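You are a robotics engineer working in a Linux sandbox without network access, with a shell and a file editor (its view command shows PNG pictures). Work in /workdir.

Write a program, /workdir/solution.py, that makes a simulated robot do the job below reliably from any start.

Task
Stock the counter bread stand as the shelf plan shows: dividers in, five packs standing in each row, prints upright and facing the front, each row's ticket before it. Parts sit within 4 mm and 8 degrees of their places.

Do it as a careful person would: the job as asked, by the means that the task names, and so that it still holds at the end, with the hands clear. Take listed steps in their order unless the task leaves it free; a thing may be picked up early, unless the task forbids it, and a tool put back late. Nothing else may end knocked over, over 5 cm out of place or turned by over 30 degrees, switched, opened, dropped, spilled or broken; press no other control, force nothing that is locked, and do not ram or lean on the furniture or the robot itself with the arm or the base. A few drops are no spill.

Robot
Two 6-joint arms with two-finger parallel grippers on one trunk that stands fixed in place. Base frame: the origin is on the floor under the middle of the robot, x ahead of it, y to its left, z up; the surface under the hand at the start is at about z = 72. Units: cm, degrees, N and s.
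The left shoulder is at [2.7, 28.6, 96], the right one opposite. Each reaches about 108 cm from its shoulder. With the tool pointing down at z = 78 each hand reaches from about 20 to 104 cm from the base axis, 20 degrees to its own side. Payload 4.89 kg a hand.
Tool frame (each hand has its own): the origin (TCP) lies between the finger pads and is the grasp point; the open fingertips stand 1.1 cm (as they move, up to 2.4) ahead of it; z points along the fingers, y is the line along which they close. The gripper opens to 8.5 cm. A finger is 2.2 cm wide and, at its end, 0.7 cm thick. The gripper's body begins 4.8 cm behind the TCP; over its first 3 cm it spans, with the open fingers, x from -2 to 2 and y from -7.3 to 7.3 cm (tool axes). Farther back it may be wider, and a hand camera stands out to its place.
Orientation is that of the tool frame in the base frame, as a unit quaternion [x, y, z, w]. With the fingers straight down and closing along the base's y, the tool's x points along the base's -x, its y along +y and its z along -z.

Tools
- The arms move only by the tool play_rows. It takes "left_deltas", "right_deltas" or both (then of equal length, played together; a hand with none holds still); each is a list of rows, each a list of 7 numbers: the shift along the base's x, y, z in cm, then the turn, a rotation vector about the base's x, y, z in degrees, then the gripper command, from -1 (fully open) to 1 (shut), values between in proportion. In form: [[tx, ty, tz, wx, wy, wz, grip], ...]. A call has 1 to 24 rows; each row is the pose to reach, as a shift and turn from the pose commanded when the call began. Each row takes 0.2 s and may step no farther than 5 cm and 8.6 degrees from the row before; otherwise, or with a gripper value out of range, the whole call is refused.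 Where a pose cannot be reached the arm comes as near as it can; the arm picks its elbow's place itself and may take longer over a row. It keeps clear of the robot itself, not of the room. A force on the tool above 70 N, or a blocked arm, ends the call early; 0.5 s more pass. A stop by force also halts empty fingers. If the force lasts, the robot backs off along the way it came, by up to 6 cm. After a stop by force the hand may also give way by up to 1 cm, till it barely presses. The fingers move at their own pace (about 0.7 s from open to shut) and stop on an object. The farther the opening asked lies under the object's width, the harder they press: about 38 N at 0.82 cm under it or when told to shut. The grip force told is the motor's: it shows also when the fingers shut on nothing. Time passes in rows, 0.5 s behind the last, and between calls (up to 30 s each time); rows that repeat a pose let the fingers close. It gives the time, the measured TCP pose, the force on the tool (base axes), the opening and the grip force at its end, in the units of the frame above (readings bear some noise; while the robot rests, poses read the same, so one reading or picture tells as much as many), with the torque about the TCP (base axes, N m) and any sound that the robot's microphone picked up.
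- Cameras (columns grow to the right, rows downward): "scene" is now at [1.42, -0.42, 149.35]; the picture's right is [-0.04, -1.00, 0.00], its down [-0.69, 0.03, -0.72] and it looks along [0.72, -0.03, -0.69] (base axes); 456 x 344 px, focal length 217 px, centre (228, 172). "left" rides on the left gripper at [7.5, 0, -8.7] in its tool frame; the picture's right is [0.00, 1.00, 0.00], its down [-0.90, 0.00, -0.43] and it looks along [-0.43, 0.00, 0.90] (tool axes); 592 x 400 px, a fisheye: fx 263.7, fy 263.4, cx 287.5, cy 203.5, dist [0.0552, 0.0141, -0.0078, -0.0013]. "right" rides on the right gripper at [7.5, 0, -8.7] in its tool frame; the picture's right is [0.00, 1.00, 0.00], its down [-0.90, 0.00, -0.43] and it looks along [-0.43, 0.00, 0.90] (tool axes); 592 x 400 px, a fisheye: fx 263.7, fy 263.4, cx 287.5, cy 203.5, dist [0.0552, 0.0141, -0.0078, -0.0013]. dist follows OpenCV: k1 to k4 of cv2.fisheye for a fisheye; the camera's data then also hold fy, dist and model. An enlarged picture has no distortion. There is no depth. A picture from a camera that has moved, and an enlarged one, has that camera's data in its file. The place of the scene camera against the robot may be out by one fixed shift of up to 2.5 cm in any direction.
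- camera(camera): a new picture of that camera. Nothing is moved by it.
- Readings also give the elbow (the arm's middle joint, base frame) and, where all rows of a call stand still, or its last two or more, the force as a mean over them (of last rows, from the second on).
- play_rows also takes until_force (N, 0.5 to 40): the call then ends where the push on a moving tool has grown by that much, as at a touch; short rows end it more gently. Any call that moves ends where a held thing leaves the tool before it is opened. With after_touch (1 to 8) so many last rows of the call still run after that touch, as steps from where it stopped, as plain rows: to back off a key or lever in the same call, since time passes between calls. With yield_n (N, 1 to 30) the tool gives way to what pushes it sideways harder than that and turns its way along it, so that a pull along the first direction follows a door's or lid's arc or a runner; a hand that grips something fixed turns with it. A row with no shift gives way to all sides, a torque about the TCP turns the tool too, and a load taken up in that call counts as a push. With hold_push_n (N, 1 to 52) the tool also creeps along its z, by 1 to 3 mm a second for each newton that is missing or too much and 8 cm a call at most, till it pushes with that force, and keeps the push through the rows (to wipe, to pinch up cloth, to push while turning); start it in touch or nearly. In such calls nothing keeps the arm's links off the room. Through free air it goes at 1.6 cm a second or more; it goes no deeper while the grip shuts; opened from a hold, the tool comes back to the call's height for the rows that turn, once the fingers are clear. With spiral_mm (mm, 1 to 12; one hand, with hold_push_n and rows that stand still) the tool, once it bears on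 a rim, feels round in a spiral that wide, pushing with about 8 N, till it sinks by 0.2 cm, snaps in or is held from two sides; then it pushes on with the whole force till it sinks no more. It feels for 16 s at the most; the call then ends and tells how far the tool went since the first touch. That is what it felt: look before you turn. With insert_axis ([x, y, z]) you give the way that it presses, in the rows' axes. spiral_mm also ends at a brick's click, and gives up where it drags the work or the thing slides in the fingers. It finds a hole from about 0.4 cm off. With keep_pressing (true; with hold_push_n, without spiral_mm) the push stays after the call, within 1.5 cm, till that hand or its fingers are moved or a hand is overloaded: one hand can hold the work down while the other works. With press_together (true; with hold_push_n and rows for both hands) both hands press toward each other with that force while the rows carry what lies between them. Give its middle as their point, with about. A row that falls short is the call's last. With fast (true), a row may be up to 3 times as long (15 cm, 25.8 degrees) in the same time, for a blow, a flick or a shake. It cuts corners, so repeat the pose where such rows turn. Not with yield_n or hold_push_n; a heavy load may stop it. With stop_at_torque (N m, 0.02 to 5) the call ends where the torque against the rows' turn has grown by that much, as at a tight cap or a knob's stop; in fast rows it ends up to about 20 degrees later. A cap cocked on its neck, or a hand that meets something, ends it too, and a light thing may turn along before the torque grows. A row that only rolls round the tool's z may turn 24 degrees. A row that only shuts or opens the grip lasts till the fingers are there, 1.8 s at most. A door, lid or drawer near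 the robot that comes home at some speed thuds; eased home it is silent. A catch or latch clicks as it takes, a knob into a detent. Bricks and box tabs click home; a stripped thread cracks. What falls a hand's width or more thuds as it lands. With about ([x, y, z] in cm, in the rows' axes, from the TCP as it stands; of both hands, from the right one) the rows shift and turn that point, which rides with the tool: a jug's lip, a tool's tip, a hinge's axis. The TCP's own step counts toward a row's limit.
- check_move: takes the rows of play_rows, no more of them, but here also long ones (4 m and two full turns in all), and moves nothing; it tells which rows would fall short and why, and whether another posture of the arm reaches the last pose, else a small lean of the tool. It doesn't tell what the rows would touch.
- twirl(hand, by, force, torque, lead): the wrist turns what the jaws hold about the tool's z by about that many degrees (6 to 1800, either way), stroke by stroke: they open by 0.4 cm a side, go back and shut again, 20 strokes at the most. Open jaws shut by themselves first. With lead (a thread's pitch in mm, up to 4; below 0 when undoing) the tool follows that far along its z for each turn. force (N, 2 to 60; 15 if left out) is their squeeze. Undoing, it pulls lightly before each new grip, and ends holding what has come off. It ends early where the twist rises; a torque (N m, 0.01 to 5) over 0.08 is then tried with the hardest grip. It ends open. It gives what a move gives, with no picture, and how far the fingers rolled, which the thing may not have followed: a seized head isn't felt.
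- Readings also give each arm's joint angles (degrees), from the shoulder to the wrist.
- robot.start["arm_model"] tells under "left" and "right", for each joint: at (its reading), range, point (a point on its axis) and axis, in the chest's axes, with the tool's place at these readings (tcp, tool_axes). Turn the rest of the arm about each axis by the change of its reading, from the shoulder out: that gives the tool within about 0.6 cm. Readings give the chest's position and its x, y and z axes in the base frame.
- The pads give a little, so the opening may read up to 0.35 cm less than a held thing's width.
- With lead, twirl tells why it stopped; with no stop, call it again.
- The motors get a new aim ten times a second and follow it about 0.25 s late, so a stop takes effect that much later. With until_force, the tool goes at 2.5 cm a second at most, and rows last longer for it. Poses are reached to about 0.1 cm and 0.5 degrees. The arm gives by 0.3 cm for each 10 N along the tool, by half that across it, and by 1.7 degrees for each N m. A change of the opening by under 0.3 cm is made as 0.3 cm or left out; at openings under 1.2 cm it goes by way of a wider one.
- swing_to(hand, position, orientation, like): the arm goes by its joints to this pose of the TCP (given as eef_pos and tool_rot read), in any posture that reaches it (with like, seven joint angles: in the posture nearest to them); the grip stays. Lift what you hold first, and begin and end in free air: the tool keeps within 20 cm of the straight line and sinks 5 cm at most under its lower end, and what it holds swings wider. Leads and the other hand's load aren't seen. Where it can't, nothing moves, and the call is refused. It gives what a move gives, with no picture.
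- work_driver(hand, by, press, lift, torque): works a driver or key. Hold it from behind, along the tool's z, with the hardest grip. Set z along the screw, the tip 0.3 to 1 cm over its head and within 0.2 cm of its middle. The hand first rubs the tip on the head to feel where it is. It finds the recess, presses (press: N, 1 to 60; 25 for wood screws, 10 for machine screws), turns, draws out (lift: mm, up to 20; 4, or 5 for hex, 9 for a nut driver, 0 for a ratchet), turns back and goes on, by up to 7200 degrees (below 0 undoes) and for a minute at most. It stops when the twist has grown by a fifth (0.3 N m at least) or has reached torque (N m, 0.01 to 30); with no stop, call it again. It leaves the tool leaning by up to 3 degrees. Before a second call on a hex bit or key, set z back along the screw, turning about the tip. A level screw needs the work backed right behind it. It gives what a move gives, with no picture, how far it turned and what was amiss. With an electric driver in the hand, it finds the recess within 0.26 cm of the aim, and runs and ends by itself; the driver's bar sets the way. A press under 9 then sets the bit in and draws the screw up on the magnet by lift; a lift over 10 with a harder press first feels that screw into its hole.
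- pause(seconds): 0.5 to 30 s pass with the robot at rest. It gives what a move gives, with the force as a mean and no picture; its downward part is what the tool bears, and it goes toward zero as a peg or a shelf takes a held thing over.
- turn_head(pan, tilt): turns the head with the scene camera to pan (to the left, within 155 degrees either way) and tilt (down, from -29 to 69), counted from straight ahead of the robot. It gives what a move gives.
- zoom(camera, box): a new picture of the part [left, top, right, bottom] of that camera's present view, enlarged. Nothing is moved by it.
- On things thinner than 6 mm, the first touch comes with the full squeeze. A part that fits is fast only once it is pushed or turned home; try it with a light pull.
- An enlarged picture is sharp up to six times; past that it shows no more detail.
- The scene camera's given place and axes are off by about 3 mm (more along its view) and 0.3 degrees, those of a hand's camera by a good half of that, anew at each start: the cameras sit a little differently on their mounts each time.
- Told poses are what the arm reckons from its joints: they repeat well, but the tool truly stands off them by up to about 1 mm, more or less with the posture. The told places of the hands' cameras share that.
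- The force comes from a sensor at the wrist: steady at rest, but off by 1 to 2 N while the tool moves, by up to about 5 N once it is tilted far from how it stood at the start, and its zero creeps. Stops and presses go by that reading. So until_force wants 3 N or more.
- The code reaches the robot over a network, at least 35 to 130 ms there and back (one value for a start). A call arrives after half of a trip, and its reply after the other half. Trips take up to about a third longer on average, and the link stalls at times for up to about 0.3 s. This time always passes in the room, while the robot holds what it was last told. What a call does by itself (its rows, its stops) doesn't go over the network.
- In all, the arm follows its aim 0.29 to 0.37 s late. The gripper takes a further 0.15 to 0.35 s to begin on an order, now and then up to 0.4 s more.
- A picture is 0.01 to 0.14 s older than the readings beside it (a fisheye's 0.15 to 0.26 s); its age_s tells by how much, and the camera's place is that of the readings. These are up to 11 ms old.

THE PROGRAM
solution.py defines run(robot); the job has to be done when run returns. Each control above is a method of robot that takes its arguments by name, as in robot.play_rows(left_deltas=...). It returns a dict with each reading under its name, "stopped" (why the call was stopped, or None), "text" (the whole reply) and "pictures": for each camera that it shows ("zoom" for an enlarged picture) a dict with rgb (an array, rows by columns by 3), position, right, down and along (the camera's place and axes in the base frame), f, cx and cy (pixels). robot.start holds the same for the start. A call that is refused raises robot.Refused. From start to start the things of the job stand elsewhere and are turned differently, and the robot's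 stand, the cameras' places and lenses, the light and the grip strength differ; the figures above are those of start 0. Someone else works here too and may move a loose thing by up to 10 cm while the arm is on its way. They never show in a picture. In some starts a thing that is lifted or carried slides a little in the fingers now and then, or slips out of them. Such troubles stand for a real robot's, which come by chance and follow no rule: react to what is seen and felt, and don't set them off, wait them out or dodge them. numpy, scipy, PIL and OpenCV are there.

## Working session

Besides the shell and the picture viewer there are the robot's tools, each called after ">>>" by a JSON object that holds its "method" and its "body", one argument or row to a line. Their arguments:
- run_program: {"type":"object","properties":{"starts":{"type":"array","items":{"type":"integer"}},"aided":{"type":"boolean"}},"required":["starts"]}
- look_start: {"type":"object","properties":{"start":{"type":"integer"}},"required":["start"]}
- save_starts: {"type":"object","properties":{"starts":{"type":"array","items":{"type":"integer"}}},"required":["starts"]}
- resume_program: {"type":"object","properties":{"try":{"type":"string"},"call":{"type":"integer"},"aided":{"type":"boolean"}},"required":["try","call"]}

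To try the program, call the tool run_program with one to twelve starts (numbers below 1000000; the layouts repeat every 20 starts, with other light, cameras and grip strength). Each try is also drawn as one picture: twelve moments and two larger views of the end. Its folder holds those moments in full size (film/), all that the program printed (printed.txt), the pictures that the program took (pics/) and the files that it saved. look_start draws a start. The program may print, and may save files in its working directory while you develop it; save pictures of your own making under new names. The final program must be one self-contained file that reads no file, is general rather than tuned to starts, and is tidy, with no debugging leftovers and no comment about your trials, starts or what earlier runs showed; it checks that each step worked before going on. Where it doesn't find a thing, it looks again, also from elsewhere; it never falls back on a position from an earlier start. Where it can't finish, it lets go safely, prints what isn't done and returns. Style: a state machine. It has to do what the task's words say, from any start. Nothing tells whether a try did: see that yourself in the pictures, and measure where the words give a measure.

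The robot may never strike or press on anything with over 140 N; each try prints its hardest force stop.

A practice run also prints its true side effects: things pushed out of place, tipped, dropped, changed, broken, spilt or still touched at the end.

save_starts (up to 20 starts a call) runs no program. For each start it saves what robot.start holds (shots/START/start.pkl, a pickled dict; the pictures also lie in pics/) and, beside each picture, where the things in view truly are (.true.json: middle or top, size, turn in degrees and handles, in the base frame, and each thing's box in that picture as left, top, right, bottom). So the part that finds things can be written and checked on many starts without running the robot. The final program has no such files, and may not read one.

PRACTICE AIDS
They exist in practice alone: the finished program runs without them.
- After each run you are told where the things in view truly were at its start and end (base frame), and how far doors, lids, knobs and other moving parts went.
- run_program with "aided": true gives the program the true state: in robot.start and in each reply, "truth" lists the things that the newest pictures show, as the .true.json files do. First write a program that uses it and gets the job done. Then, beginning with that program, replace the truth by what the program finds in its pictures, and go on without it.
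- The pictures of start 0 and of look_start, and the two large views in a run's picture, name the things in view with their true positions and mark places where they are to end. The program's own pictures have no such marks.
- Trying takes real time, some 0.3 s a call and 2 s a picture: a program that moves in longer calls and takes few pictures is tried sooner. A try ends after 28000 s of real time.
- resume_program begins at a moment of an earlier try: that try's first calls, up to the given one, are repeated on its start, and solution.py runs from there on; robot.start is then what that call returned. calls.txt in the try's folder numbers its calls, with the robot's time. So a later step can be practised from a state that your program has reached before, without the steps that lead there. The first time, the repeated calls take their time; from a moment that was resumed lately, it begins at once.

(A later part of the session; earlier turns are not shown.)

>>> {"method": "run_program", "body": {
  "starts": [106,107,108,109,110,111,112,113,114,115,116,117]
}}

```text
start 106: the program ran to its end; ended at 1158 s after 520 calls; force stops 0; side effects: none; picture: runs/065_start106/film.png
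truly, at the start (base frame, cm): counter bread stand middle [72.2, -11.1, 76.0], turned -88.0 degrees; row divider middle [73.4, -54.4, 75.3], turned -71.0 degrees; row divider middle [74.6, -57.8, 75.3], turned -71.0 degrees; fresh soft roll pack middle [63.5, -38.8, 75.7], turned -90.0 degrees; fresh soft roll pack middle [68.7, -38.8, 75.7], turned -90.0 degrees; fresh soft roll pack middle [73.9, -38.8, 75.7], turned -90.0 degrees; fresh soft roll pack middle [79.1, -38.8, 75.7], turned -90.0 degrees; fresh soft roll pack middle [84.2, -38.8, 75.7], turned -91.0 degrees; soft roll ticket middle [92.9, -40.6, 75.0], turned -83.0 degrees; fresh milk roll pack middle [76.3, 36.0, 75.7], turned -102.0 degrees; fresh milk roll pack middle [81.4, 35.0, 75.7], turned -102.0 degrees; fresh milk roll pack middle [86.5, 34.0, 75.7], turned -101.0 degrees; fresh milk roll pack middle [91.6, 32.9, 75.7], turned -102.0 degrees; fresh milk roll pack middle [96.6, 32.0, 75.7], turned -102.0 degrees; milk roll ticket middle [91.1, -25.5, 75.0], turned -83.0 degrees; fresh bean roll pack middle [73.8, 23.7, 75.7], turned -102.0 degrees
truly, at the end (base frame, cm): counter bread stand middle [72.2, -11.1, 76.0], turned -88.0 degrees; row divider middle [74.0, -4.8, 76.9], turned -88.0 degrees; row divider middle [74.3, -17.3, 76.9], turned -88.0 degrees; fresh soft roll pack middle [80.6, 1.7, 77.7], turned -88.0 degrees; fresh soft roll pack middle [77.0, 1.6, 77.7], turned -87.0 degrees; fresh soft roll pack middle [73.4, 1.4, 77.7], turned -87.0 degrees; fresh soft roll pack middle [69.8, 1.3, 77.7], turned -87.0 degrees; fresh soft roll pack middle [66.2, 1.3, 77.7], turned -87.0 degrees; soft roll ticket middle [59.6, 1.1, 75.0], turned -88.0 degrees; fresh milk roll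 pack middle [81.0, -10.9, 77.7], turned -89.0 degrees; fresh milk roll pack middle [77.4, -10.9, 77.7], turned -88.0 degrees; fresh milk roll pack middle [73.8, -11.0, 77.7], turned -87.0 degrees; fresh milk roll pack middle [70.2, -11.2, 77.7], turned -87.0 degrees; fresh milk roll pack middle [66.6, -11.2, 77.7], turned -87.0 degrees; milk roll ticket middle [60.0, -11.5, 75.0], turned -88.0 degrees; fresh bean roll pack middle [81.3, -23.5, 77.7], turned -88.0 degrees
The stand is stocked.

start 107: the program ran to its end; ended at 1062 s after 472 calls; force stops 0; side effects: none; picture: runs/065_start107/film.png
truly, at the start (base frame, cm): counter bread stand middle [70.8, -8.8, 76.0], turned -93.0 degrees; row divider middle [68.3, -53.5, 75.3], turned -70.0 degrees; row divider middle [69.6, -56.9, 75.3], turned -70.0 degrees; fresh soft roll pack middle [59.9, -40.7, 75.7], turned -88.0 degrees; fresh soft roll pack middle [65.1, -40.4, 75.7], turned -87.0 degrees; fresh soft roll pack middle [70.3, -40.2, 75.7], turned -87.0 degrees; fresh soft roll pack middle [75.5, -39.9, 75.7], turned -88.0 degrees; fresh soft roll pack middle [80.6, -39.6, 75.7], turned -88.0 degrees; soft roll ticket middle [88.4, -49.8, 75.0], turned -86.0 degrees; fresh milk roll pack middle [64.6, 37.5, 75.7], turned -98.0 degrees; fresh milk roll pack middle [69.7, 36.8, 75.7], turned -98.0 degrees; fresh milk roll pack middle [74.9, 36.1, 75.7], turned -98.0 degrees; fresh milk roll pack middle [80.0, 35.4, 75.7], turned -98.0 degrees; fresh milk roll pack middle [85.1, 34.7, 75.7], turned -99.0 degrees; milk roll ticket middle [87.2, -34.7, 75.0], turned -86.0 degrees; fresh bean roll pack middle [62.9, 25.1, 75.7], turned -98.0 degrees
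truly, at the end (base frame, cm): counter bread stand middle [70.8, -8.8, 76.0], turned -93.0 degrees; row divider middle [73.1, -2.7, 76.9], turned -93.0 degrees; row divider middle [72.3, -15.2, 76.9], turned -93.0 degrees; fresh soft roll pack middle [80.2, 3.2, 77.7], turned -93.0 degrees; fresh soft roll pack middle [76.6, 3.4, 77.7], turned -92.0 degrees; fresh soft roll pack middle [73.0, 3.6, 77.7], turned -92.0 degrees; fresh soft roll pack middle [69.4, 3.8, 77.7], turned -92.0 degrees; fresh soft roll pack middle [65.8, 4.1, 77.7], turned -92.0 degrees; soft roll ticket middle [59.3, 4.4, 75.0], turned -93.0 degrees; fresh milk roll pack middle [79.5, -9.4, 77.7], turned -93.0 degrees; fresh milk roll pack middle [75.9, -9.1, 77.7], turned -92.0 degrees; fresh milk roll pack middle [72.3, -9.0, 77.7], turned -92.0 degrees; fresh milk roll pack middle [68.7, -8.8, 77.7], turned -92.0 degrees; fresh milk roll pack middle [65.1, -8.5, 77.7], turned -91.0 degrees; milk roll ticket middle [58.5, -8.1, 75.0], turned -93.0 degrees; fresh bean roll pack middle [78.7, -22.0, 77.7], turned -93.0 degrees
The stand is stocked.

start 108: the program ran to its end; ended at 1116 s after 473 calls; force stops 0; side effects: none; picture: runs/065_start108/film.png
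truly, at the start (base frame, cm): counter bread stand middle [71.2, 1.5, 76.0], turned -87.0 degrees; row divider middle [72.1, -42.3, 75.3], turned -95.0 degrees; row divider middle [71.8, -45.8, 75.3], turned -95.0 degrees; fresh soft roll pack middle [59.4, -28.4, 75.7], turned -98.0 degrees; fresh soft roll pack middle [64.5, -29.0, 75.7], turned -97.0 degrees; fresh soft roll pack middle [69.7, -29.7, 75.7], turned -97.0 degrees; fresh soft roll pack middle [74.8, -30.3, 75.7], turned -98.0 degrees; fresh soft roll pack middle [79.9, -30.9, 75.7], turned -98.0 degrees; soft roll ticket middle [90.6, -35.7, 75.0], turned -89.0 degrees; fresh milk roll pack middle [62.7, 42.6, 75.7], turned -72.0 degrees; fresh milk roll pack middle [67.6, 44.2, 75.7], turned -72.0 degrees; fresh milk roll pack middle [72.5, 45.8, 75.7], turned -72.0 degrees; fresh milk roll pack middle [77.5, 47.5, 75.7], turned -72.0 degrees; fresh milk roll pack middle [82.3, 49.1, 75.7], turned -72.0 degrees; milk roll ticket middle [90.2, -20.5, 75.0], turned -89.0 degrees; fresh bean roll pack middle [66.6, 30.7, 75.7], turned -72.0 degrees
truly, at the end (base frame, cm): counter bread stand middle [71.2, 1.5, 76.0], turned -87.0 degrees; row divider middle [72.7, 7.9, 76.9], turned -87.0 degrees; row divider middle [73.4, -4.8, 76.9], turned -87.0 degrees; fresh soft roll pack middle [79.2, 14.6, 77.7], turned -86.0 degrees; fresh soft roll pack middle [75.6, 14.3, 77.7], turned -86.0 degrees; fresh soft roll pack middle [72.0, 14.1, 77.7], turned -86.0 degrees; fresh soft roll pack middle [68.4, 13.9, 77.7], turned -86.0 degrees; fresh soft roll pack middle [64.8, 13.7, 77.7], turned -86.0 degrees; soft roll ticket middle [58.2, 13.4, 75.0], turned -87.0 degrees; fresh milk roll pack middle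 [79.8, 1.9, 77.7], turned -86.0 degrees; fresh milk roll pack middle [76.2, 1.8, 77.7], turned -86.0 degrees; fresh milk roll pack middle [72.6, 1.6, 77.7], turned -85.0 degrees; fresh milk roll pack middle [69.1, 1.3, 77.7], turned -85.0 degrees; fresh milk roll pack middle [65.4, 1.1, 77.7], turned -85.0 degrees; milk roll ticket middle [59.0, 0.8, 75.0], turned -87.0 degrees; fresh bean roll pack middle [80.6, -10.6, 77.7], turned -87.0 degrees
The stand is stocked.

start 109: the program ran to its end; ended at 1113 s after 492 calls; force stops 0; side effects: none; picture: runs/065_start109/film.png
truly, at the start (base frame, cm): counter bread stand middle [71.9, -9.8, 76.0], turned -98.0 degrees; row divider middle [64.5, -49.4, 75.3], turned -100.0 degrees; row divider middle [63.9, -53.0, 75.3], turned -100.0 degrees; fresh soft roll pack middle [52.5, -39.0, 75.7], turned -91.0 degrees; fresh soft roll pack middle [57.7, -39.1, 75.7], turned -91.0 degrees; fresh soft roll pack middle [62.9, -39.2, 75.7], turned -91.0 degrees; fresh soft roll pack middle [68.1, -39.3, 75.7], turned -91.0 degrees; fresh soft roll pack middle [73.2, -39.3, 75.7], turned -92.0 degrees; soft roll ticket middle [92.3, -51.3, 75.0], turned -71.0 degrees; fresh milk roll pack middle [63.7, 32.4, 75.7], turned -81.0 degrees; fresh milk roll pack middle [68.8, 33.3, 75.7], turned -81.0 degrees; fresh milk roll pack middle [73.9, 34.1, 75.7], turned -81.0 degrees; fresh milk roll pack middle [79.1, 34.9, 75.7], turned -81.0 degrees; fresh milk roll pack middle [84.1, 35.7, 75.7], turned -82.0 degrees; milk roll ticket middle [87.3, -36.9, 75.0], turned -71.0 degrees; fresh bean roll pack middle [65.6, 20.1, 75.7], turned -81.0 degrees
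truly, at the end (base frame, cm): counter bread stand middle [71.9, -9.8, 76.0], turned -98.0 degrees; row divider middle [74.6, -3.8, 76.9], turned -98.0 degrees; row divider middle [73.0, -16.2, 76.9], turned -98.0 degrees; fresh soft roll pack middle [82.2, 1.5, 77.7], turned -98.0 degrees; fresh soft roll pack middle [78.6, 2.0, 77.7], turned -97.0 degrees; fresh soft roll pack middle [75.1, 2.5, 77.7], turned -97.0 degrees; fresh soft roll pack middle [71.5, 2.9, 77.7], turned -96.0 degrees; fresh soft roll pack middle [68.0, 3.4, 77.7], turned -96.0 degrees; soft roll ticket middle [61.4, 4.3, 75.0], turned -98.0 degrees; fresh milk roll pack middle [80.5, -11.0, 77.7], turned -97.0 degrees; fresh milk roll pack middle [77.0, -10.4, 77.7], turned -96.0 degrees; fresh milk roll pack middle [73.4, -9.9, 77.7], turned -97.0 degrees; fresh milk roll pack middle [69.8, -9.4, 77.7], turned -95.0 degrees; fresh milk roll pack middle [66.3, -9.0, 77.7], turned -95.0 degrees; milk roll ticket middle [59.7, -8.2, 75.0], turned -98.0 degrees; fresh bean roll pack middle [78.9, -23.4, 77.7], turned -98.0 degrees
The stand is stocked.

start 110: the program ran to its end; ended at 1142 s after 508 calls; force stops 0; side effects: none; picture: runs/065_start110/film.png
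truly, at the start (base frame, cm): counter bread stand middle [70.7, -14.0, 76.0], turned -96.0 degrees; row divider middle [66.7, -53.9, 75.3], turned -89.0 degrees; row divider middle [66.7, -57.5, 75.3], turned -89.0 degrees; fresh soft roll pack middle [53.5, -43.8, 75.7], turned -90.0 degrees; fresh soft roll pack middle [58.7, -43.8, 75.7], turned -90.0 degrees; fresh soft roll pack middle [63.9, -43.8, 75.7], turned -90.0 degrees; fresh soft roll pack middle [69.1, -43.8, 75.7], turned -90.0 degrees; fresh soft roll pack middle [74.2, -43.8, 75.7], turned -91.0 degrees; soft roll ticket middle [81.4, -58.9, 75.0], turned -93.0 degrees; fresh milk roll pack middle [60.1, 27.3, 75.7], turned -72.0 degrees; fresh milk roll pack middle [65.1, 28.9, 75.7], turned -72.0 degrees; fresh milk roll pack middle [70.0, 30.5, 75.7], turned -72.0 degrees; fresh milk roll pack middle [74.9, 32.1, 75.7], turned -72.0 degrees; fresh milk roll pack middle [79.8, 33.7, 75.7], turned -73.0 degrees; milk roll ticket middle [82.1, -43.7, 75.0], turned -93.0 degrees; fresh bean roll pack middle [64.0, 15.4, 75.7], turned -72.0 degrees
truly, at the end (base frame, cm): counter bread stand middle [70.7, -14.0, 76.0], turned -96.0 degrees; row divider middle [73.2, -8.0, 76.9], turned -96.0 degrees; row divider middle [71.9, -20.5, 76.9], turned -96.0 degrees; fresh soft roll pack middle [80.7, -2.4, 77.7], turned -96.0 degrees; fresh soft roll pack middle [77.1, -2.0, 77.7], turned -96.0 degrees; fresh soft roll pack middle [73.5, -1.6, 77.7], turned -95.0 degrees; fresh soft roll pack middle [69.9, -1.3, 77.7], turned -95.0 degrees; fresh soft roll pack middle [66.4, -0.9, 77.7], turned -95.0 degrees; soft roll ticket middle [59.8, -0.2, 75.0], turned -97.0 degrees; fresh milk roll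 pack middle [79.3, -14.9, 77.7], turned -96.0 degrees; fresh milk roll pack middle [75.7, -14.5, 77.7], turned -94.0 degrees; fresh milk roll pack middle [72.1, -14.2, 77.7], turned -95.0 degrees; fresh milk roll pack middle [68.6, -13.7, 77.7], turned -95.0 degrees; fresh milk roll pack middle [65.0, -13.3, 77.7], turned -94.0 degrees; milk roll ticket middle [58.5, -12.7, 75.0], turned -96.0 degrees; fresh bean roll pack middle [77.9, -27.5, 77.7], turned -96.0 degrees
The stand is stocked.

start 111: the program ran to its end; ended at 1117 s after 487 calls; force stops 0; side effects: none; picture: runs/065_start111/film.png
truly, at the start (base frame, cm): counter bread stand middle [70.8, -4.8, 76.0], turned -91.0 degrees; row divider middle [63.6, -45.7, 75.3], turned -85.0 degrees; row divider middle [63.9, -49.3, 75.3], turned -85.0 degrees; fresh soft roll pack middle [58.1, -34.1, 75.7], turned -90.0 degrees; fresh soft roll pack middle [63.3, -34.0, 75.7], turned -90.0 degrees; fresh soft roll pack middle [68.5, -34.0, 75.7], turned -90.0 degrees; fresh soft roll pack middle [73.7, -34.0, 75.7], turned -90.0 degrees; fresh soft roll pack middle [78.8, -34.0, 75.7], turned -91.0 degrees; soft roll ticket middle [89.3, -40.8, 75.0], turned -93.0 degrees; fresh milk roll pack middle [59.9, 38.4, 75.7], turned -73.0 degrees; fresh milk roll pack middle [64.9, 39.9, 75.7], turned -74.0 degrees; fresh milk roll pack middle [69.8, 41.4, 75.7], turned -73.0 degrees; fresh milk roll pack middle [74.8, 42.9, 75.7], turned -73.0 degrees; fresh milk roll pack middle [79.7, 44.4, 75.7], turned -74.0 degrees; milk roll ticket middle [90.1, -25.6, 75.0], turned -93.0 degrees; fresh bean roll pack middle [63.5, 26.4, 75.7], turned -73.0 degrees
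truly, at the end (base frame, cm): counter bread stand middle [70.8, -4.8, 76.0], turned -91.0 degrees; row divider middle [72.9, 1.4, 76.9], turned -91.0 degrees; row divider middle [72.6, -11.2, 76.9], turned -91.0 degrees; fresh soft roll pack middle [79.8, 7.6, 77.7], turned -91.0 degrees; fresh soft roll pack middle [76.2, 7.6, 77.7], turned -90.0 degrees; fresh soft roll pack middle [72.6, 7.7, 77.7], turned -90.0 degrees; fresh soft roll pack middle [69.0, 7.8, 77.7], turned -90.0 degrees; fresh soft roll pack middle [65.4, 7.9, 77.7], turned -90.0 degrees; soft roll ticket middle [58.9, 8.1, 75.0], turned -92.0 degrees; fresh milk roll pack middle [79.5, -5.0, 77.7], turned -90.0 degrees; fresh milk roll pack middle [75.9, -5.0, 77.7], turned -90.0 degrees; fresh milk roll pack middle [72.3, -4.9, 77.7], turned -90.0 degrees; fresh milk roll pack middle [68.7, -4.7, 77.7], turned -89.0 degrees; fresh milk roll pack middle [65.1, -4.5, 77.7], turned -89.0 degrees; milk roll ticket middle [58.5, -4.5, 75.0], turned -91.0 degrees; fresh bean roll pack middle [79.2, -17.8, 77.7], turned -92.0 degrees
The stand is stocked.

start 112: the program ran to its end; ended at 555 s after 254 calls; force stops 0; side effects: none; picture: runs/065_start112/film.png
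truly, at the start (base frame, cm): counter bread stand middle [76.5, 1.0, 76.0], turned -90.0 degrees; row divider middle [71.3, -41.3, 75.3], turned -108.0 degrees; row divider middle [70.2, -44.8, 75.3], turned -108.0 degrees; fresh soft roll pack middle [58.0, -26.3, 75.7], turned -96.0 degrees; fresh soft roll pack middle [63.2, -26.9, 75.7], turned -96.0 degrees; fresh soft roll pack middle [68.4, -27.4, 75.7], turned -96.0 degrees; fresh soft roll pack middle [73.5, -27.9, 75.7], turned -96.0 degrees; fresh soft roll pack middle [78.6, -28.4, 75.7], turned -97.0 degrees; soft roll ticket middle [86.6, -42.1, 75.0], turned -96.0 degrees; fresh milk roll pack middle [65.0, 42.2, 75.7], turned -72.0 degrees; fresh milk roll pack middle [69.9, 43.8, 75.7], turned -72.0 degrees; fresh milk roll pack middle [74.9, 45.4, 75.7], turned -72.0 degrees; fresh milk roll pack middle [79.8, 47.1, 75.7], turned -72.0 degrees; fresh milk roll pack middle [84.6, 48.7, 75.7], turned -72.0 degrees; milk roll ticket middle [88.2, -27.0, 75.0], turned -96.0 degrees; fresh bean roll pack middle [68.9, 30.3, 75.7], turned -72.0 degrees
truly, at the end (base frame, cm): counter bread stand middle [76.5, 1.0, 76.0], turned -90.0 degrees; row divider middle [77.7, -5.5, 78.0], turned -89.0 degrees; row divider middle [78.4, 7.3, 76.9], turned -90.0 degrees; fresh soft roll pack middle [58.0, -26.3, 75.7], turned -96.0 degrees; fresh soft roll pack middle [63.2, -26.9, 75.7], turned -96.0 degrees; fresh soft roll pack middle [68.4, -27.4, 75.7], turned -96.0 degrees; fresh soft roll pack middle [73.5, -27.9, 75.7], turned -96.0 degrees; fresh soft roll pack middle [78.6, -28.4, 75.7], turned -97.0 degrees; soft roll ticket middle [86.6, -42.1, 75.0], turned -96.0 degrees; fresh milk roll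 pack middle [65.0, 42.2, 75.7], turned -72.0 degrees; fresh milk roll pack middle [69.9, 43.8, 75.7], turned -72.0 degrees; fresh milk roll pack middle [74.9, 45.4, 75.7], turned -72.0 degrees; fresh milk roll pack middle [79.8, 47.1, 75.7], turned -72.0 degrees; fresh milk roll pack middle [84.6, 48.7, 75.7], turned -72.0 degrees; milk roll ticket middle [88.2, -27.0, 75.0], turned -96.0 degrees; fresh bean roll pack middle [68.9, 30.3, 75.7], turned -72.0 degrees
Trouble: a divider is not to be found.
Not done: divider, green pack, green pack, green pack, green pack, green pack, pink pack, pink pack, pink pack, pink pack, pink pack, blue pack, blue pack, blue pack, blue pack, blue pack, green ticket, blue ticket, pink ticket.

start 113: the program ran to its end; ended at 1181 s after 506 calls; force stops 0; side effects: none; picture: runs/065_start113/film.png
truly, at the start (base frame, cm): counter bread stand middle [73.4, 1.8, 76.0], turned -87.0 degrees; row divider middle [64.5, -39.7, 75.3], turned -93.0 degrees; row divider middle [64.3, -43.3, 75.3], turned -93.0 degrees; fresh soft roll pack middle [54.2, -29.6, 75.7], turned -86.0 degrees; fresh soft roll pack middle [59.4, -29.2, 75.7], turned -86.0 degrees; fresh soft roll pack middle [64.6, -28.8, 75.7], turned -86.0 degrees; fresh soft roll pack middle [69.8, -28.4, 75.7], turned -86.0 degrees; fresh soft roll pack middle [74.9, -28.0, 75.7], turned -86.0 degrees; soft roll ticket middle [83.7, -45.2, 75.0], turned -98.0 degrees; fresh milk roll pack middle [61.1, 46.8, 75.7], turned -94.0 degrees; fresh milk roll pack middle [66.3, 46.5, 75.7], turned -94.0 degrees; fresh milk roll pack middle [71.5, 46.1, 75.7], turned -94.0 degrees; fresh milk roll pack middle [76.7, 45.8, 75.7], turned -94.0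 degrees; fresh milk roll pack middle [81.8, 45.5, 75.7], turned -94.0 degrees; milk roll ticket middle [85.8, -30.1, 75.0], turned -98.0 degrees; fresh bean roll pack middle [60.4, 34.3, 75.7], turned -94.0 degrees
truly, at the end (base frame, cm): counter bread stand middle [73.4, 1.8, 76.0], turned -87.0 degrees; row divider middle [74.9, 8.2, 76.9], turned -86.0 degrees; row divider middle [75.6, -4.3, 76.9], turned -87.0 degrees; fresh soft roll pack middle [81.3, 14.9, 77.7], turned -87.0 degrees; fresh soft roll pack middle [77.7, 14.7, 77.7], turned -86.0 degrees; fresh soft roll pack middle [74.1, 14.5, 77.7], turned -86.0 degrees; fresh soft roll pack middle [70.6, 14.3, 77.7], turned -86.0 degrees; fresh soft roll pack middle [67.0, 13.9, 77.7], turned -86.0 degrees; soft roll ticket middle [60.4, 13.7, 75.0], turned -86.0 degrees; fresh milk roll pack middle [82.1, 2.3, 77.7], turned -87.0 degrees; fresh milk roll pack middle [78.5, 2.1, 77.7], turned -85.0 degrees; fresh milk roll pack middle [74.9, 2.0, 77.7], turned -85.0 degrees; fresh milk roll pack middle [71.3, 1.7, 77.7], turned -85.0 degrees; fresh milk roll pack middle [67.7, 1.5, 77.7], turned -85.0 degrees; milk roll ticket middle [61.1, 1.1, 75.0], turned -86.0 degrees; fresh bean roll pack middle [82.9, -10.3, 77.7], turned -88.0 degrees
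The stand is stocked.

start 114: the program ran to its end; ended at 1112 s after 495 calls; force stops 0; side effects: none; picture: runs/065_start114/film.png
truly, at the start (base frame, cm): counter bread stand middle [72.4, 1.0, 76.0], turned -95.0 degrees; row divider middle [73.6, -42.6, 75.3], turned -73.0 degrees; row divider middle [74.6, -46.0, 75.3], turned -73.0 degrees; fresh soft roll pack middle [60.9, -29.9, 75.7], turned -91.0 degrees; fresh soft roll pack middle [66.1, -29.9, 75.7], turned -91.0 degrees; fresh soft roll pack middle [71.3, -29.9, 75.7], turned -91.0 degrees; fresh soft roll pack middle [76.5, -29.9, 75.7], turned -91.0 degrees; fresh soft roll pack middle [81.6, -29.9, 75.7], turned -91.0 degrees; soft roll ticket middle [96.0, -43.8, 75.0], turned -99.0 degrees; fresh milk roll pack middle [74.5, 47.5, 75.7], turned -108.0 degrees; fresh milk roll pack middle [79.4, 46.0, 75.7], turned -108.0 degrees; fresh milk roll pack middle [84.4, 44.4, 75.7], turned -108.0 degrees; fresh milk roll pack middle [89.4, 42.8, 75.7], turned -108.0 degrees; fresh milk roll pack middle [94.2, 41.3, 75.7], turned -108.0 degrees; milk roll ticket middle [98.5, -28.8, 75.0], turned -99.0 degrees; fresh bean roll pack middle [70.7, 35.6, 75.7], turned -108.0 degrees
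truly, at the end (base frame, cm): counter bread stand middle [72.4, 1.0, 76.0], turned -95.0 degrees; row divider middle [74.9, 7.1, 76.9], turned -95.0 degrees; row divider middle [73.8, -5.4, 76.9], turned -95.0 degrees; fresh soft roll pack middle [82.2, 12.8, 77.7], turned -95.0 degrees; fresh soft roll pack middle [78.6, 13.1, 77.7], turned -94.0 degrees; fresh soft roll pack middle [75.0, 13.5, 77.7], turned -94.0 degrees; fresh soft roll pack middle [71.5, 13.7, 77.7], turned -94.0 degrees; fresh soft roll pack middle [67.9, 14.2, 77.7], turned -94.0 degrees; soft roll ticket middle [61.3, 14.7, 75.0], turned -95.0 degrees; fresh milk roll pack middle [81.1, 0.4, 77.7], turned -95.0 degrees; fresh milk roll pack middle [77.5, 0.6, 77.7], turned -94.0 degrees; fresh milk roll pack middle [73.9, 0.9, 77.7], turned -94.0 degrees; fresh milk roll pack middle [70.3, 1.2, 77.7], turned -93.0 degrees; fresh milk roll pack middle [66.7, 1.6, 77.7], turned -94.0 degrees; milk roll ticket middle [60.2, 2.1, 75.0], turned -95.0 degrees; fresh bean roll pack middle [80.0, -12.3, 77.7], turned -95.0 degrees
The stand is stocked.

start 115: the program ran to its end; ended at 1052 s after 478 calls; force stops 0; side effects: none; picture: runs/065_start115/film.png
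truly, at the start (base frame, cm): counter bread stand middle [75.9, 1.5, 76.0], turned -93.0 degrees; row divider middle [67.8, -40.7, 75.3], turned -79.0 degrees; row divider middle [68.5, -44.3, 75.3], turned -79.0 degrees; fresh soft roll pack middle [62.0, -29.9, 75.7], turned -88.0 degrees; fresh soft roll pack middle [67.1, -29.7, 75.7], turned -88.0 degrees; fresh soft roll pack middle [72.3, -29.5, 75.7], turned -88.0 degrees; fresh soft roll pack middle [77.5, -29.2, 75.7], turned -88.0 degrees; fresh soft roll pack middle [82.6, -29.0, 75.7], turned -88.0 degrees; soft roll ticket middle [94.6, -45.2, 75.0], turned -74.0 degrees; fresh milk roll pack middle [74.3, 48.6, 75.7], turned -109.0 degrees; fresh milk roll pack middle [79.2, 46.9, 75.7], turned -109.0 degrees; fresh milk roll pack middle [84.1, 45.2, 75.7], turned -109.0 degrees; fresh milk roll pack middle [89.0, 43.5, 75.7], turned -109.0 degrees; fresh milk roll pack middle [93.9, 41.9, 75.7], turned -110.0 degrees; milk roll ticket middle [90.3, -30.6, 75.0], turned -74.0 degrees; fresh bean roll pack middle [70.2, 36.7, 75.7], turned -109.0 degrees
truly, at the end (base frame, cm): counter bread stand middle [75.9, 1.5, 76.0], turned -93.0 degrees; row divider middle [78.2, 7.7, 76.9], turned -93.0 degrees; row divider middle [77.5, -5.0, 76.9], turned -93.0 degrees; fresh soft roll pack middle [85.3, 13.7, 77.7], turned -93.0 degrees; fresh soft roll pack middle [81.7, 13.8, 77.7], turned -92.0 degrees; fresh soft roll pack middle [78.1, 14.0, 77.7], turned -92.0 degrees; fresh soft roll pack middle [74.6, 14.2, 77.7], turned -92.0 degrees; fresh soft roll pack middle [71.0, 14.4, 77.7], turned -92.0 degrees; soft roll ticket middle [64.4, 14.8, 75.0], turned -93.0 degrees; fresh milk roll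 pack middle [84.6, 1.1, 77.7], turned -93.0 degrees; fresh milk roll pack middle [81.0, 1.3, 77.7], turned -92.0 degrees; fresh milk roll pack middle [77.4, 1.5, 77.7], turned -92.0 degrees; fresh milk roll pack middle [73.8, 1.6, 77.7], turned -92.0 degrees; fresh milk roll pack middle [70.2, 1.8, 77.7], turned -92.0 degrees; milk roll ticket middle [63.7, 2.2, 75.0], turned -94.0 degrees; fresh bean roll pack middle [83.9, -11.6, 77.7], turned -93.0 degrees
The stand is stocked.

start 116: the program ran to its end; ended at 1132 s after 491 calls; force stops 0; side effects: none; picture: runs/065_start116/film.png
truly, at the start (base frame, cm): counter bread stand middle [76.9, -0.8, 76.0], turned -92.0 degrees; row divider middle [71.7, -39.3, 75.3], turned -84.0 degrees; row divider middle [72.1, -42.9, 75.3], turned -84.0 degrees; fresh soft roll pack middle [63.1, -28.7, 75.7], turned -90.0 degrees; fresh soft roll pack middle [68.2, -28.7, 75.7], turned -90.0 degrees; fresh soft roll pack middle [73.4, -28.7, 75.7], turned -90.0 degrees; fresh soft roll pack middle [78.7, -28.7, 75.7], turned -90.0 degrees; fresh soft roll pack middle [83.8, -28.7, 75.7], turned -91.0 degrees; soft roll ticket middle [91.8, -42.9, 75.0], turned -101.0 degrees; fresh milk roll pack middle [64.7, 42.6, 75.7], turned -78.0 degrees; fresh milk roll pack middle [69.8, 43.7, 75.7], turned -78.0 degrees; fresh milk roll pack middle [74.8, 44.8, 75.7], turned -78.0 degrees; fresh milk roll pack middle [79.9, 45.9, 75.7], turned -78.0 degrees; fresh milk roll pack middle [84.9, 47.0, 75.7], turned -79.0 degrees; milk roll ticket middle [94.8, -28.0, 75.0], turned -101.0 degrees; fresh bean roll pack middle [67.3, 30.4, 75.7], turned -78.0 degrees
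truly, at the end (base frame, cm): counter bread stand middle [76.9, -0.8, 76.0], turned -92.0 degrees; row divider middle [79.0, 5.4, 76.9], turned -92.0 degrees; row divider middle [78.6, -7.2, 76.9], turned -92.0 degrees; fresh soft roll pack middle [86.0, 11.5, 77.7], turned -92.0 degrees; fresh soft roll pack middle [82.4, 11.5, 77.7], turned -91.0 degrees; fresh soft roll pack middle [78.8, 11.7, 77.7], turned -91.0 degrees; fresh soft roll pack middle [75.3, 11.9, 77.7], turned -91.0 degrees; fresh soft roll pack middle [71.7, 12.0, 77.7], turned -91.0 degrees; soft roll ticket middle [65.1, 12.2, 75.0], turned -92.0 degrees; fresh milk roll pack middle [85.6, -1.1, 77.7], turned -91.0 degrees; fresh milk roll pack middle [82.0, -1.0, 77.7], turned -91.0 degrees; fresh milk roll pack middle [78.4, -0.9, 77.7], turned -91.0 degrees; fresh milk roll pack middle [74.8, -0.6, 77.7], turned -91.0 degrees; fresh milk roll pack middle [71.2, -0.6, 77.7], turned -90.0 degrees; milk roll ticket middle [64.7, -0.4, 75.0], turned -92.0 degrees; fresh bean roll pack middle [85.2, -13.8, 77.7], turned -92.0 degrees
The stand is stocked.

start 117: the program ran to its end; ended at 1078 s after 476 calls; force stops 0; side effects: none; picture: runs/065_start117/film.png
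truly, at the start (base frame, cm): counter bread stand middle [81.2, 2.2, 76.0], turned -91.0 degrees; row divider middle [74.1, -42.1, 75.3], turned -102.0 degrees; row divider middle [73.4, -45.7, 75.3], turned -102.0 degrees; fresh soft roll pack middle [65.0, -28.9, 75.7], turned -86.0 degrees; fresh soft roll pack middle [70.1, -28.5, 75.7], turned -86.0 degrees; fresh soft roll pack middle [75.3, -28.0, 75.7], turned -86.0 degrees; fresh soft roll pack middle [80.5, -27.6, 75.7], turned -86.0 degrees; fresh soft roll pack middle [85.6, -27.2, 75.7], turned -86.0 degrees; soft roll ticket middle [102.0, -37.9, 75.0], turned -75.0 degrees; fresh milk roll pack middle [63.9, 42.5, 75.7], turned -90.0 degrees; fresh milk roll pack middle [69.1, 42.5, 75.7], turned -91.0 degrees; fresh milk roll pack middle [74.3, 42.4, 75.7], turned -90.0 degrees; fresh milk roll pack middle [79.5, 42.4, 75.7], turned -90.0 degrees; fresh milk roll pack middle [84.6, 42.4, 75.7], turned -91.0 degrees; milk roll ticket middle [98.0, -23.2, 75.0], turned -75.0 degrees; fresh bean roll pack middle [63.9, 30.0, 75.7], turned -90.0 degrees
truly, at the end (base frame, cm): counter bread stand middle [81.2, 2.2, 76.0], turned -91.0 degrees; row divider middle [83.2, 8.5, 76.9], turned -90.0 degrees; row divider middle [83.0, -4.1, 76.9], turned -90.0 degrees; fresh soft roll pack middle [90.0, 14.7, 77.7], turned -90.0 degrees; fresh soft roll pack middle [86.4, 14.6, 77.7], turned -90.0 degrees; fresh soft roll pack middle [82.8, 14.8, 77.7], turned -90.0 degrees; fresh soft roll pack middle [79.2, 14.8, 77.7], turned -90.0 degrees; fresh soft roll pack middle [75.6, 14.8, 77.7], turned -89.0 degrees; soft roll ticket middle [69.0, 15.0, 75.0], turned -91.0 degrees; fresh milk roll pack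 middle [89.9, 2.1, 77.7], turned -90.0 degrees; fresh milk roll pack middle [86.3, 2.2, 77.7], turned -90.0 degrees; fresh milk roll pack middle [82.7, 2.1, 77.7], turned -89.0 degrees; fresh milk roll pack middle [79.1, 2.1, 77.7], turned -89.0 degrees; fresh milk roll pack middle [75.5, 2.3, 77.7], turned -89.0 degrees; milk roll ticket middle [68.9, 2.3, 75.0], turned -90.0 degrees; fresh bean roll pack middle [89.8, -10.5, 77.7], turned -90.0 degrees
The stand is stocked.
```

```bash
cd /workdir/dev; d=../runs/065_start112; ls $d; ls $d/pics/*.png | sed 's/.*\///' | tr '\n' ' ' | cut -c1-900; echo; sed -n 55,125p $d/calls.txt | cut -c1-150
```

```text
calls.txt
film
film.png
pics
printed.txt
solution.py
000_left.png 000_right.png 000_scene.png 002_zoom.png 005_zoom.png 007_zoom.png 009_zoom.png 012_zoom.png 014_zoom.png 015_scene.png 016_zoom.png 017_zoom.png 018_zoom.png 019_zoom.png 020_zoom.png 021_zoom.png 022_zoom.png 023_zoom.png 026_zoom.png 029_zoom.png 033_zoom.png 038_zoom.png 042_zoom.png 045_zoom.png 047_zoom.png 057_zoom.png 078_zoom.png 080_zoom.png 090_zoom.png 098_scene.png 099_zoom.png 104_zoom.png 106_zoom.png 109_zoom.png 111_zoom.png 114_zoom.png 116_zoom.png 118_zoom.png 120_scene.png 121_zoom.png 122_zoom.png 123_zoom.png 124_zoom.png 125_zoom.png 126_zoom.png 127_zoom.png 128_zoom.png 130_zoom.png 132_zoom.png 135_zoom.png 137_zoom.png 139_zoom.png 143_zoom.png 145_zoom.png 147_zoom.png 151_zoom.png 153_zoom.png 155_zoom.png 159_zoom.png 161_zoom.png 163_zoom.png 167_zoom.png 169_zoom.png 171_zoom.png 175_zoom.png 177_zoom.png 179_zoom.png 183_zoom.png 185_zoom.pn

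55 102.2 s play_rows
56 107.7 s play_rows
57 110.0 s play_rows
58 111.3 s play_rows
59 114.8 s play_rows
60 114.9 s zoom
61 119.1 s play_rows
62 119.2 s zoom
63 121.0 s play_rows
64 126.5 s play_rows
65 128.8 s play_rows
66 130.3 s play_rows
67 132.2 s play_rows
68 136.6 s play_rows
69 136.6 s zoom
70 138.8 s play_rows
71 143.1 s play_rows
72 144.3 s play_rows
73 145.5 s play_rows
74 147.3 s play_rows
75 151.3 s play_rows
76 151.4 s camera
77 151.4 s zoom
78 153.2 s play_rows
79 159.7 s play_rows
80 161.4 s play_rows
81 161.5 s zoom
82 165.6 s play_rows
83 165.7 s zoom
84 169.8 s play_rows
85 169.8 s zoom
86 175.5 s play_rows
87 175.8 s zoom
88 179.4 s play_rows
89 179.5 s zoom
90 181.5 s play_rows
91 181.6 s zoom
92 183.8 s play_rows
93 183.9 s zoom
94 187.3 s play_rows
95 187.3 s camera
96 187.4 s zoom
97 187.4 s zoom
98 187.5 s zoom
99 187.5 s zoom
100 187.6 s zoom
101 187.6 s zoom
102 187.6 s zoom
103 187.7 s zoom
104 192.3 s play_rows
105 192.3 s zoom
106 195.9 s play_rows
107 196.1 s zoom
108 200.3 s play_rows
109 200.3 s zoom
110 204.5 s play_rows
111 204.5 s zoom
112 208.6 s play_rows
113 208.7 s zoom
114 215.7 s play_rows
115 218.0 s play_rows
116 218.1 s zoom
117 222.2 s play_rows
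118 222.2 s zoom
119 226.4 s play_rows
120 226.4 s zoom
121 233.4 s play_rows
122 235.8 s play_rows
123 235.8 s zoom
124 239.9 s play_rows
125 240.0 s zoom
```

View /workdir/runs/065_start112/film.png

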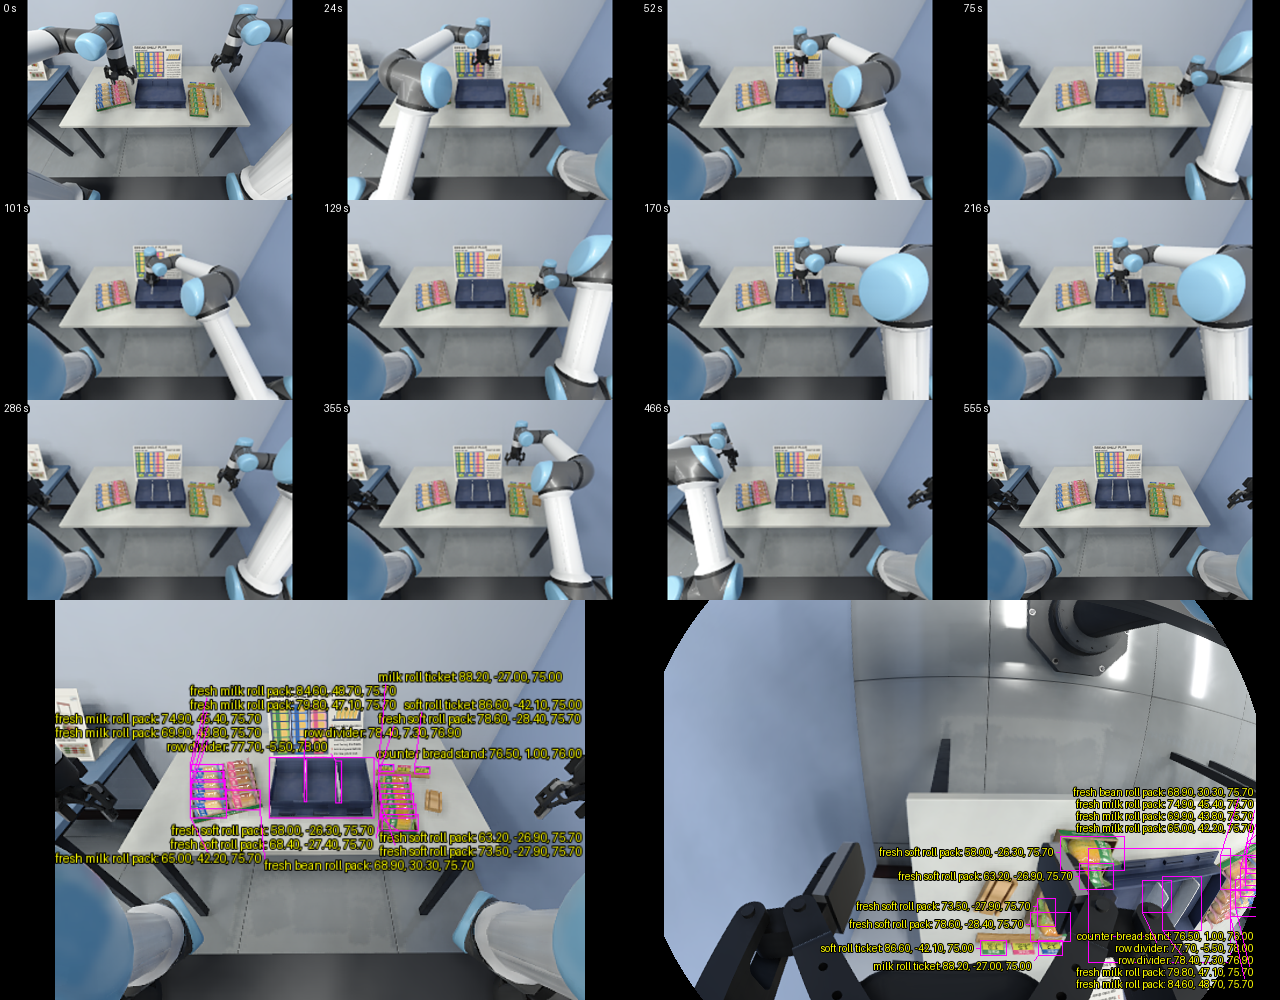

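```bash
cd /workdir/dev && python - <<'E'
import cv2,numpy as np
d='/workdir/runs/065_start112/pics/'
ims=[]
for n in ['090','099','104','106','109','111','114','116']:
    im=cv2.resize(cv2.imread(d+n+'_zoom.png'),(380,340));cv2.putText(im,n,(5,20),0,.7,(255,0,255),2);ims.append(im)
cv2.imwrite('/tmp/m.png',np.vstack([np.hstack(ims[:4]),np.hstack(ims[4:])]))
E
cat h.py
```

```text
# dev harness
import pickle,glob,time,sys,os
for _f in sorted(glob.glob('/workdir/dev/src/*.py')): exec(compile(open(_f).read(),_f,'exec'))
note=lambda *a:None
np.set_printoptions(suppress=True,linewidth=220,precision=2)
ST=(1,3,4,8,10,11)
def wp(picture):
    pixels = cv2.GaussianBlur(picture["rgb"], (0, 0), 2).reshape(-1, 3)
    low, high = np.percentile(pixels.min(1), [75, 95])
    return np.median(pixels[(pixels.min(1) >= low) & (pixels.min(1) <= high)], axis=0)
def load(s): return pickle.load(open(f'/workdir/runs/009_start{s}/log.pkl','rb'))
def truth(p,name):
    o=[]
    for t in p['truth']:
        if name in t['name']:
            P=shift(*t['centre'])@turn(z=t['yaw']+90)
            if 'stand' in t['name']: P[2,3]=72
            if 'pack' in t['name']: P=P@turn(y=90-t['tilt'])
            o.append(P)
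    return o
def overlay(view,items,scale=1,screens=(),reach=3):
    im=np.clip(view.colour*200,0,255).astype(np.uint8)[:,:,::-1].copy()
    im=cv2.resize(im,None,fx=scale,fy=scale,interpolation=cv2.INTER_CUBIC)
    Q=lambda q:tuple(np.round(16*((q+.5)*scale-.5)).astype(int).tolist())
    for shape,pose in items:
        a,b=shape.contour(apply(inverse(pose),view.eye))
        for u,v in zip(view.project(apply(pose,a)),view.project(apply(pose,b))): cv2.line(im,Q(u),Q(v),(0,0,255),1,cv2.LINE_AA,4)
        for e in Outline(shape,pose,view,reach,screens).edges: cv2.circle(im,Q(e),14,(0,255,255),-1,cv2.LINE_AA,4)
    return im
def mont(ims,cols,out='/tmp/m.png'):
    h=max(i.shape[0] for i in ims);w=max(i.shape[1] for i in ims);rows=(len(ims)+cols-1)//cols
    M=np.zeros((rows*h,cols*w,3),np.uint8)
    for k,i in enumerate(ims):
        if i.ndim==2: i=np.dstack([np.clip(i*255,0,255).astype(np.uint8)]*3)
        M[k//cols*h:k//cols*h+i.shape[0],k%cols*w:k%cols*w+i.shape[1]]=i
    cv2.imwrite(out,M)
def err(P,T): return untwist(inverse(levelled(T))@P@inverse(T)@levelled(T))
def old(run):
    L=pickle.load(open(f'/workdir/runs/{run}/log.pkl','rb'))
    for p in L:
        if 'tcp' in p:
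            T=shift(*p['tcp']);T[:3,:3]=Rotation.from_quat(p['q']).as_matrix();p['tool']=T
    return L
def resid(v,items,k=10,screens=(),reach=5):
    im=overlay(v,[])
    for sh,P in items:
        o=Outline(sh,P,v,reach,screens)
        for e,n,r in zip(o.edges,o.normals,o.misses(P)): cv2.line(im,tuple(e.round().astype(int).tolist()),tuple((e-k*r*n).round().astype(int).tolist()),(0,0,255) if r<0 else (0,255,0))
    return im
PADSCR=[(turn(z=a),(-3,4.85,-2.3),(3,9,0.85)) for a in (0,180)]
def padcal(L,idx,side):
    w=wp(L[idx[1]]);comp=dict(L[idx[0]]);comp['rgb']=np.max([L[i]['rgb'] for i in idx],0)
    v=View(comp,w,np.eye(4));m=twist(np.mean([untwist(inverse(L[i]['hands'][side][0])@View(L[i],w,np.eye(4)).pose) for i in idx],0));v.pose=m
    v.screens=[(turn(z=a),(-3,4.85,-5),(3,9,0.85)) for a in (0,180)]+[(np.eye(4),(-1.3,-9,-2.7),(0,9,-2.3))]
    f=fit([OPEN_PADS],[v],np.eye(4),[.2,.2,.2,.2,.2,.2],reaches=(16,8,5,3))
    return w,inverse(m)@inverse(f.pose)@m
def calviews(s):
    L=load(s);C={'left':padcal(L,(6,7,8),'left'),'right':padcal(L,(12,13,14),'right'),'scene':(wp(L[4]),np.eye(4))}
    for p in L: p['view']=View(p,*C[p['cam']],gripper_boxes(*p['hands'][p['cam']]) if p['cam']!='scene' else ())
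    return L
def modelfit(build,x0,sig,obs,rounds=4,reaches=(8,5,3)):
    """obs: (view, guess, spread, screens)"""
    x=np.array(x0,float);n=len(x)
    for rd in range(rounds):
        sh=build(x);D=[build(x+0.01*e) for e in np.eye(n)]
        A=np.diag(1/np.array(sig)**2);b=(x-x0)/np.array(sig)**2;out=[];rms=[]
        for v,G,sp,scr in obs:
            f=fit(sh,[v],G,sp,scr,reaches);out.append(f);J=[];R=[];piv=levelled(G);rest=inverse(piv)@G;off=untwist(inverse(piv)@f.pose@inverse(rest))
            for k,s in enumerate(sh):
                o=Outline(s,f.pose,v,4,scr)
                if not len(o.points): continue
                d=s.ends-s.starts;t=np.clip(((o.points[:,None]-s.starts)*d).sum(2)/((d*d).sum(1)+1e-12),0,1)
                e=np.linalg.norm(s.starts+t[...,None]*d-o.points[:,None],axis=2).argmin(1);t=t[np.arange(len(e)),e][:,None]
                r=o.misses(f.pose);cols=[(o.misses(piv@twist(off+0.01*a)@rest)-r)/.01 for a in np.eye(6)]
                for dd in D:
                    o.points=dd[k].starts[e]*(1-t)+dd[k].ends[e]*t;cols.append((o.misses(f.pose)-r)/.01)
                J.append(np.column_stack(cols));R.append(r)
            if not J: continue
            J=np.vstack(J);R=np.concatenate(R);W=J.T/(1+R**2)/4;H=W@J;g=W@R;sp=np.maximum(sp,1e-3)
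            H[:6,:6]+=np.diag(sp**-2.);g[:6]+=off/sp**2;K=H[6:,:6]@np.linalg.inv(H[:6,:6])
            A+=H[6:,6:]-K@H[:6,6:];b+=g[6:]-K@g[:6];rms.append(np.median(abs(R)))
        x-=np.linalg.solve(A,b);print(rd,x,'med',np.mean(rms).round(2),'share',np.mean([f.share for f in out]).round(2))
    print('sd',np.sqrt(np.diag(np.linalg.inv(A))))
    return x,out
def scenecal(L):
    T=truth(L[6],'stand')[0];S=fit([STAND,SLOTS],[L[i]['view'] for i in (6,7,8,12,13,14)],T,[.5,.5,0,0,0,1]).pose
    V=[L[i]['view'] for i in range(1,6)]
    f=fit([STAND],V,slide(STAND,V[0],S,4).pose,[1.5,1.5,1.5,0,0,.3],reaches=(16,10,5,3))
    for i in range(6): L[i]['view'].pose=S@inverse(f.pose)@L[i]['view'].pose
    return S,f
def mosaic(L):
    ref=L[4]['view'];v=View(L[4],np.ones(3),np.eye(4));v.pose=ref.pose;v.centre=ref.centre+[450,220];v.size=np.array([1400,620])
    g=np.stack(np.meshgrid(np.arange(1400),np.arange(620)),-1);v.colour=np.zeros((620,1400,3),np.float32)
    for i in (0,1,2,5,3,4):
        u=L[i]['view'];q=(g-v.centre)/v.focal*u.focal+u.centre;ok=np.all((q>1)&(q<u.size-2),-1);v.colour[ok]=sample(u.colour,q)[ok]
    return v
class Run:
    def __init__(s,name):
        s.ev=pickle.load(open(glob.glob(f'/workdir/runs/{name}/log.pkl')[0],'rb'));s.v=[e for e in s.ev if e[0]=='view'];s.calls={e[1]:e[3] for e in s.ev if e[0]=='call'}
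    def view(s,i):
        _,p,w,c,scr,tr,tool,stand,state=s.v[i];p=dict(p,rgb=cv2.imdecode(p['rgb'],1)[:,:,::-1])
        v=View(p,w,c,scr);v.truth={'truth':tr};v.tool=tool;v.stand=stand;v.state=state;return v
    def notes(s,i):
        k=[j for j,e in enumerate(s.ev) if e is s.v[i]][0];o=[]
        for e in s.ev[k+1:]:
            if e[0]=='view': break
            if e[0]=='note': o.append(e[1:])
        return o
NAMES={'green':'soft roll pack','blue':'milk roll pack','pink':'bean roll pack'}
def packviews():
    "(tag, view, colour, true loose packs)"
    for r in ('015_start12','015_start1','015_start8','013_start7'):
        R=Run(r);first=None;done=collections.Counter()
        for i,e in enumerate(R.v):
            n=[x[1] for k in (i,i+1) if k<len(R.v) for x in R.notes(k) if x[0]=='part']
            if e[8] in('find','approach') and e[1]['f']<500 and (n and 'pack' in n[0][0] or r=='015_start1' and 90<i<97):
                v=R.view(i);c=n[0][0].split()[0] if n else 'blue';T=[t for t in truth(v.truth,NAMES[c]) if t[2,3]<76.5]
                if n and n[0][2][2,3]>76.5: continue
                if c=='pink':
                    if T: first=T[0]
                    if first is None: continue
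                    T=[shift(*(5.17*k*levelled(first)[:3,0]))@first for k in range(5)];k=min(range(5),key=lambda k:apart(T[k],n[0][2])[0]);T=T[k:]
                if T: yield (r,i,e[8]),v,c,T
```

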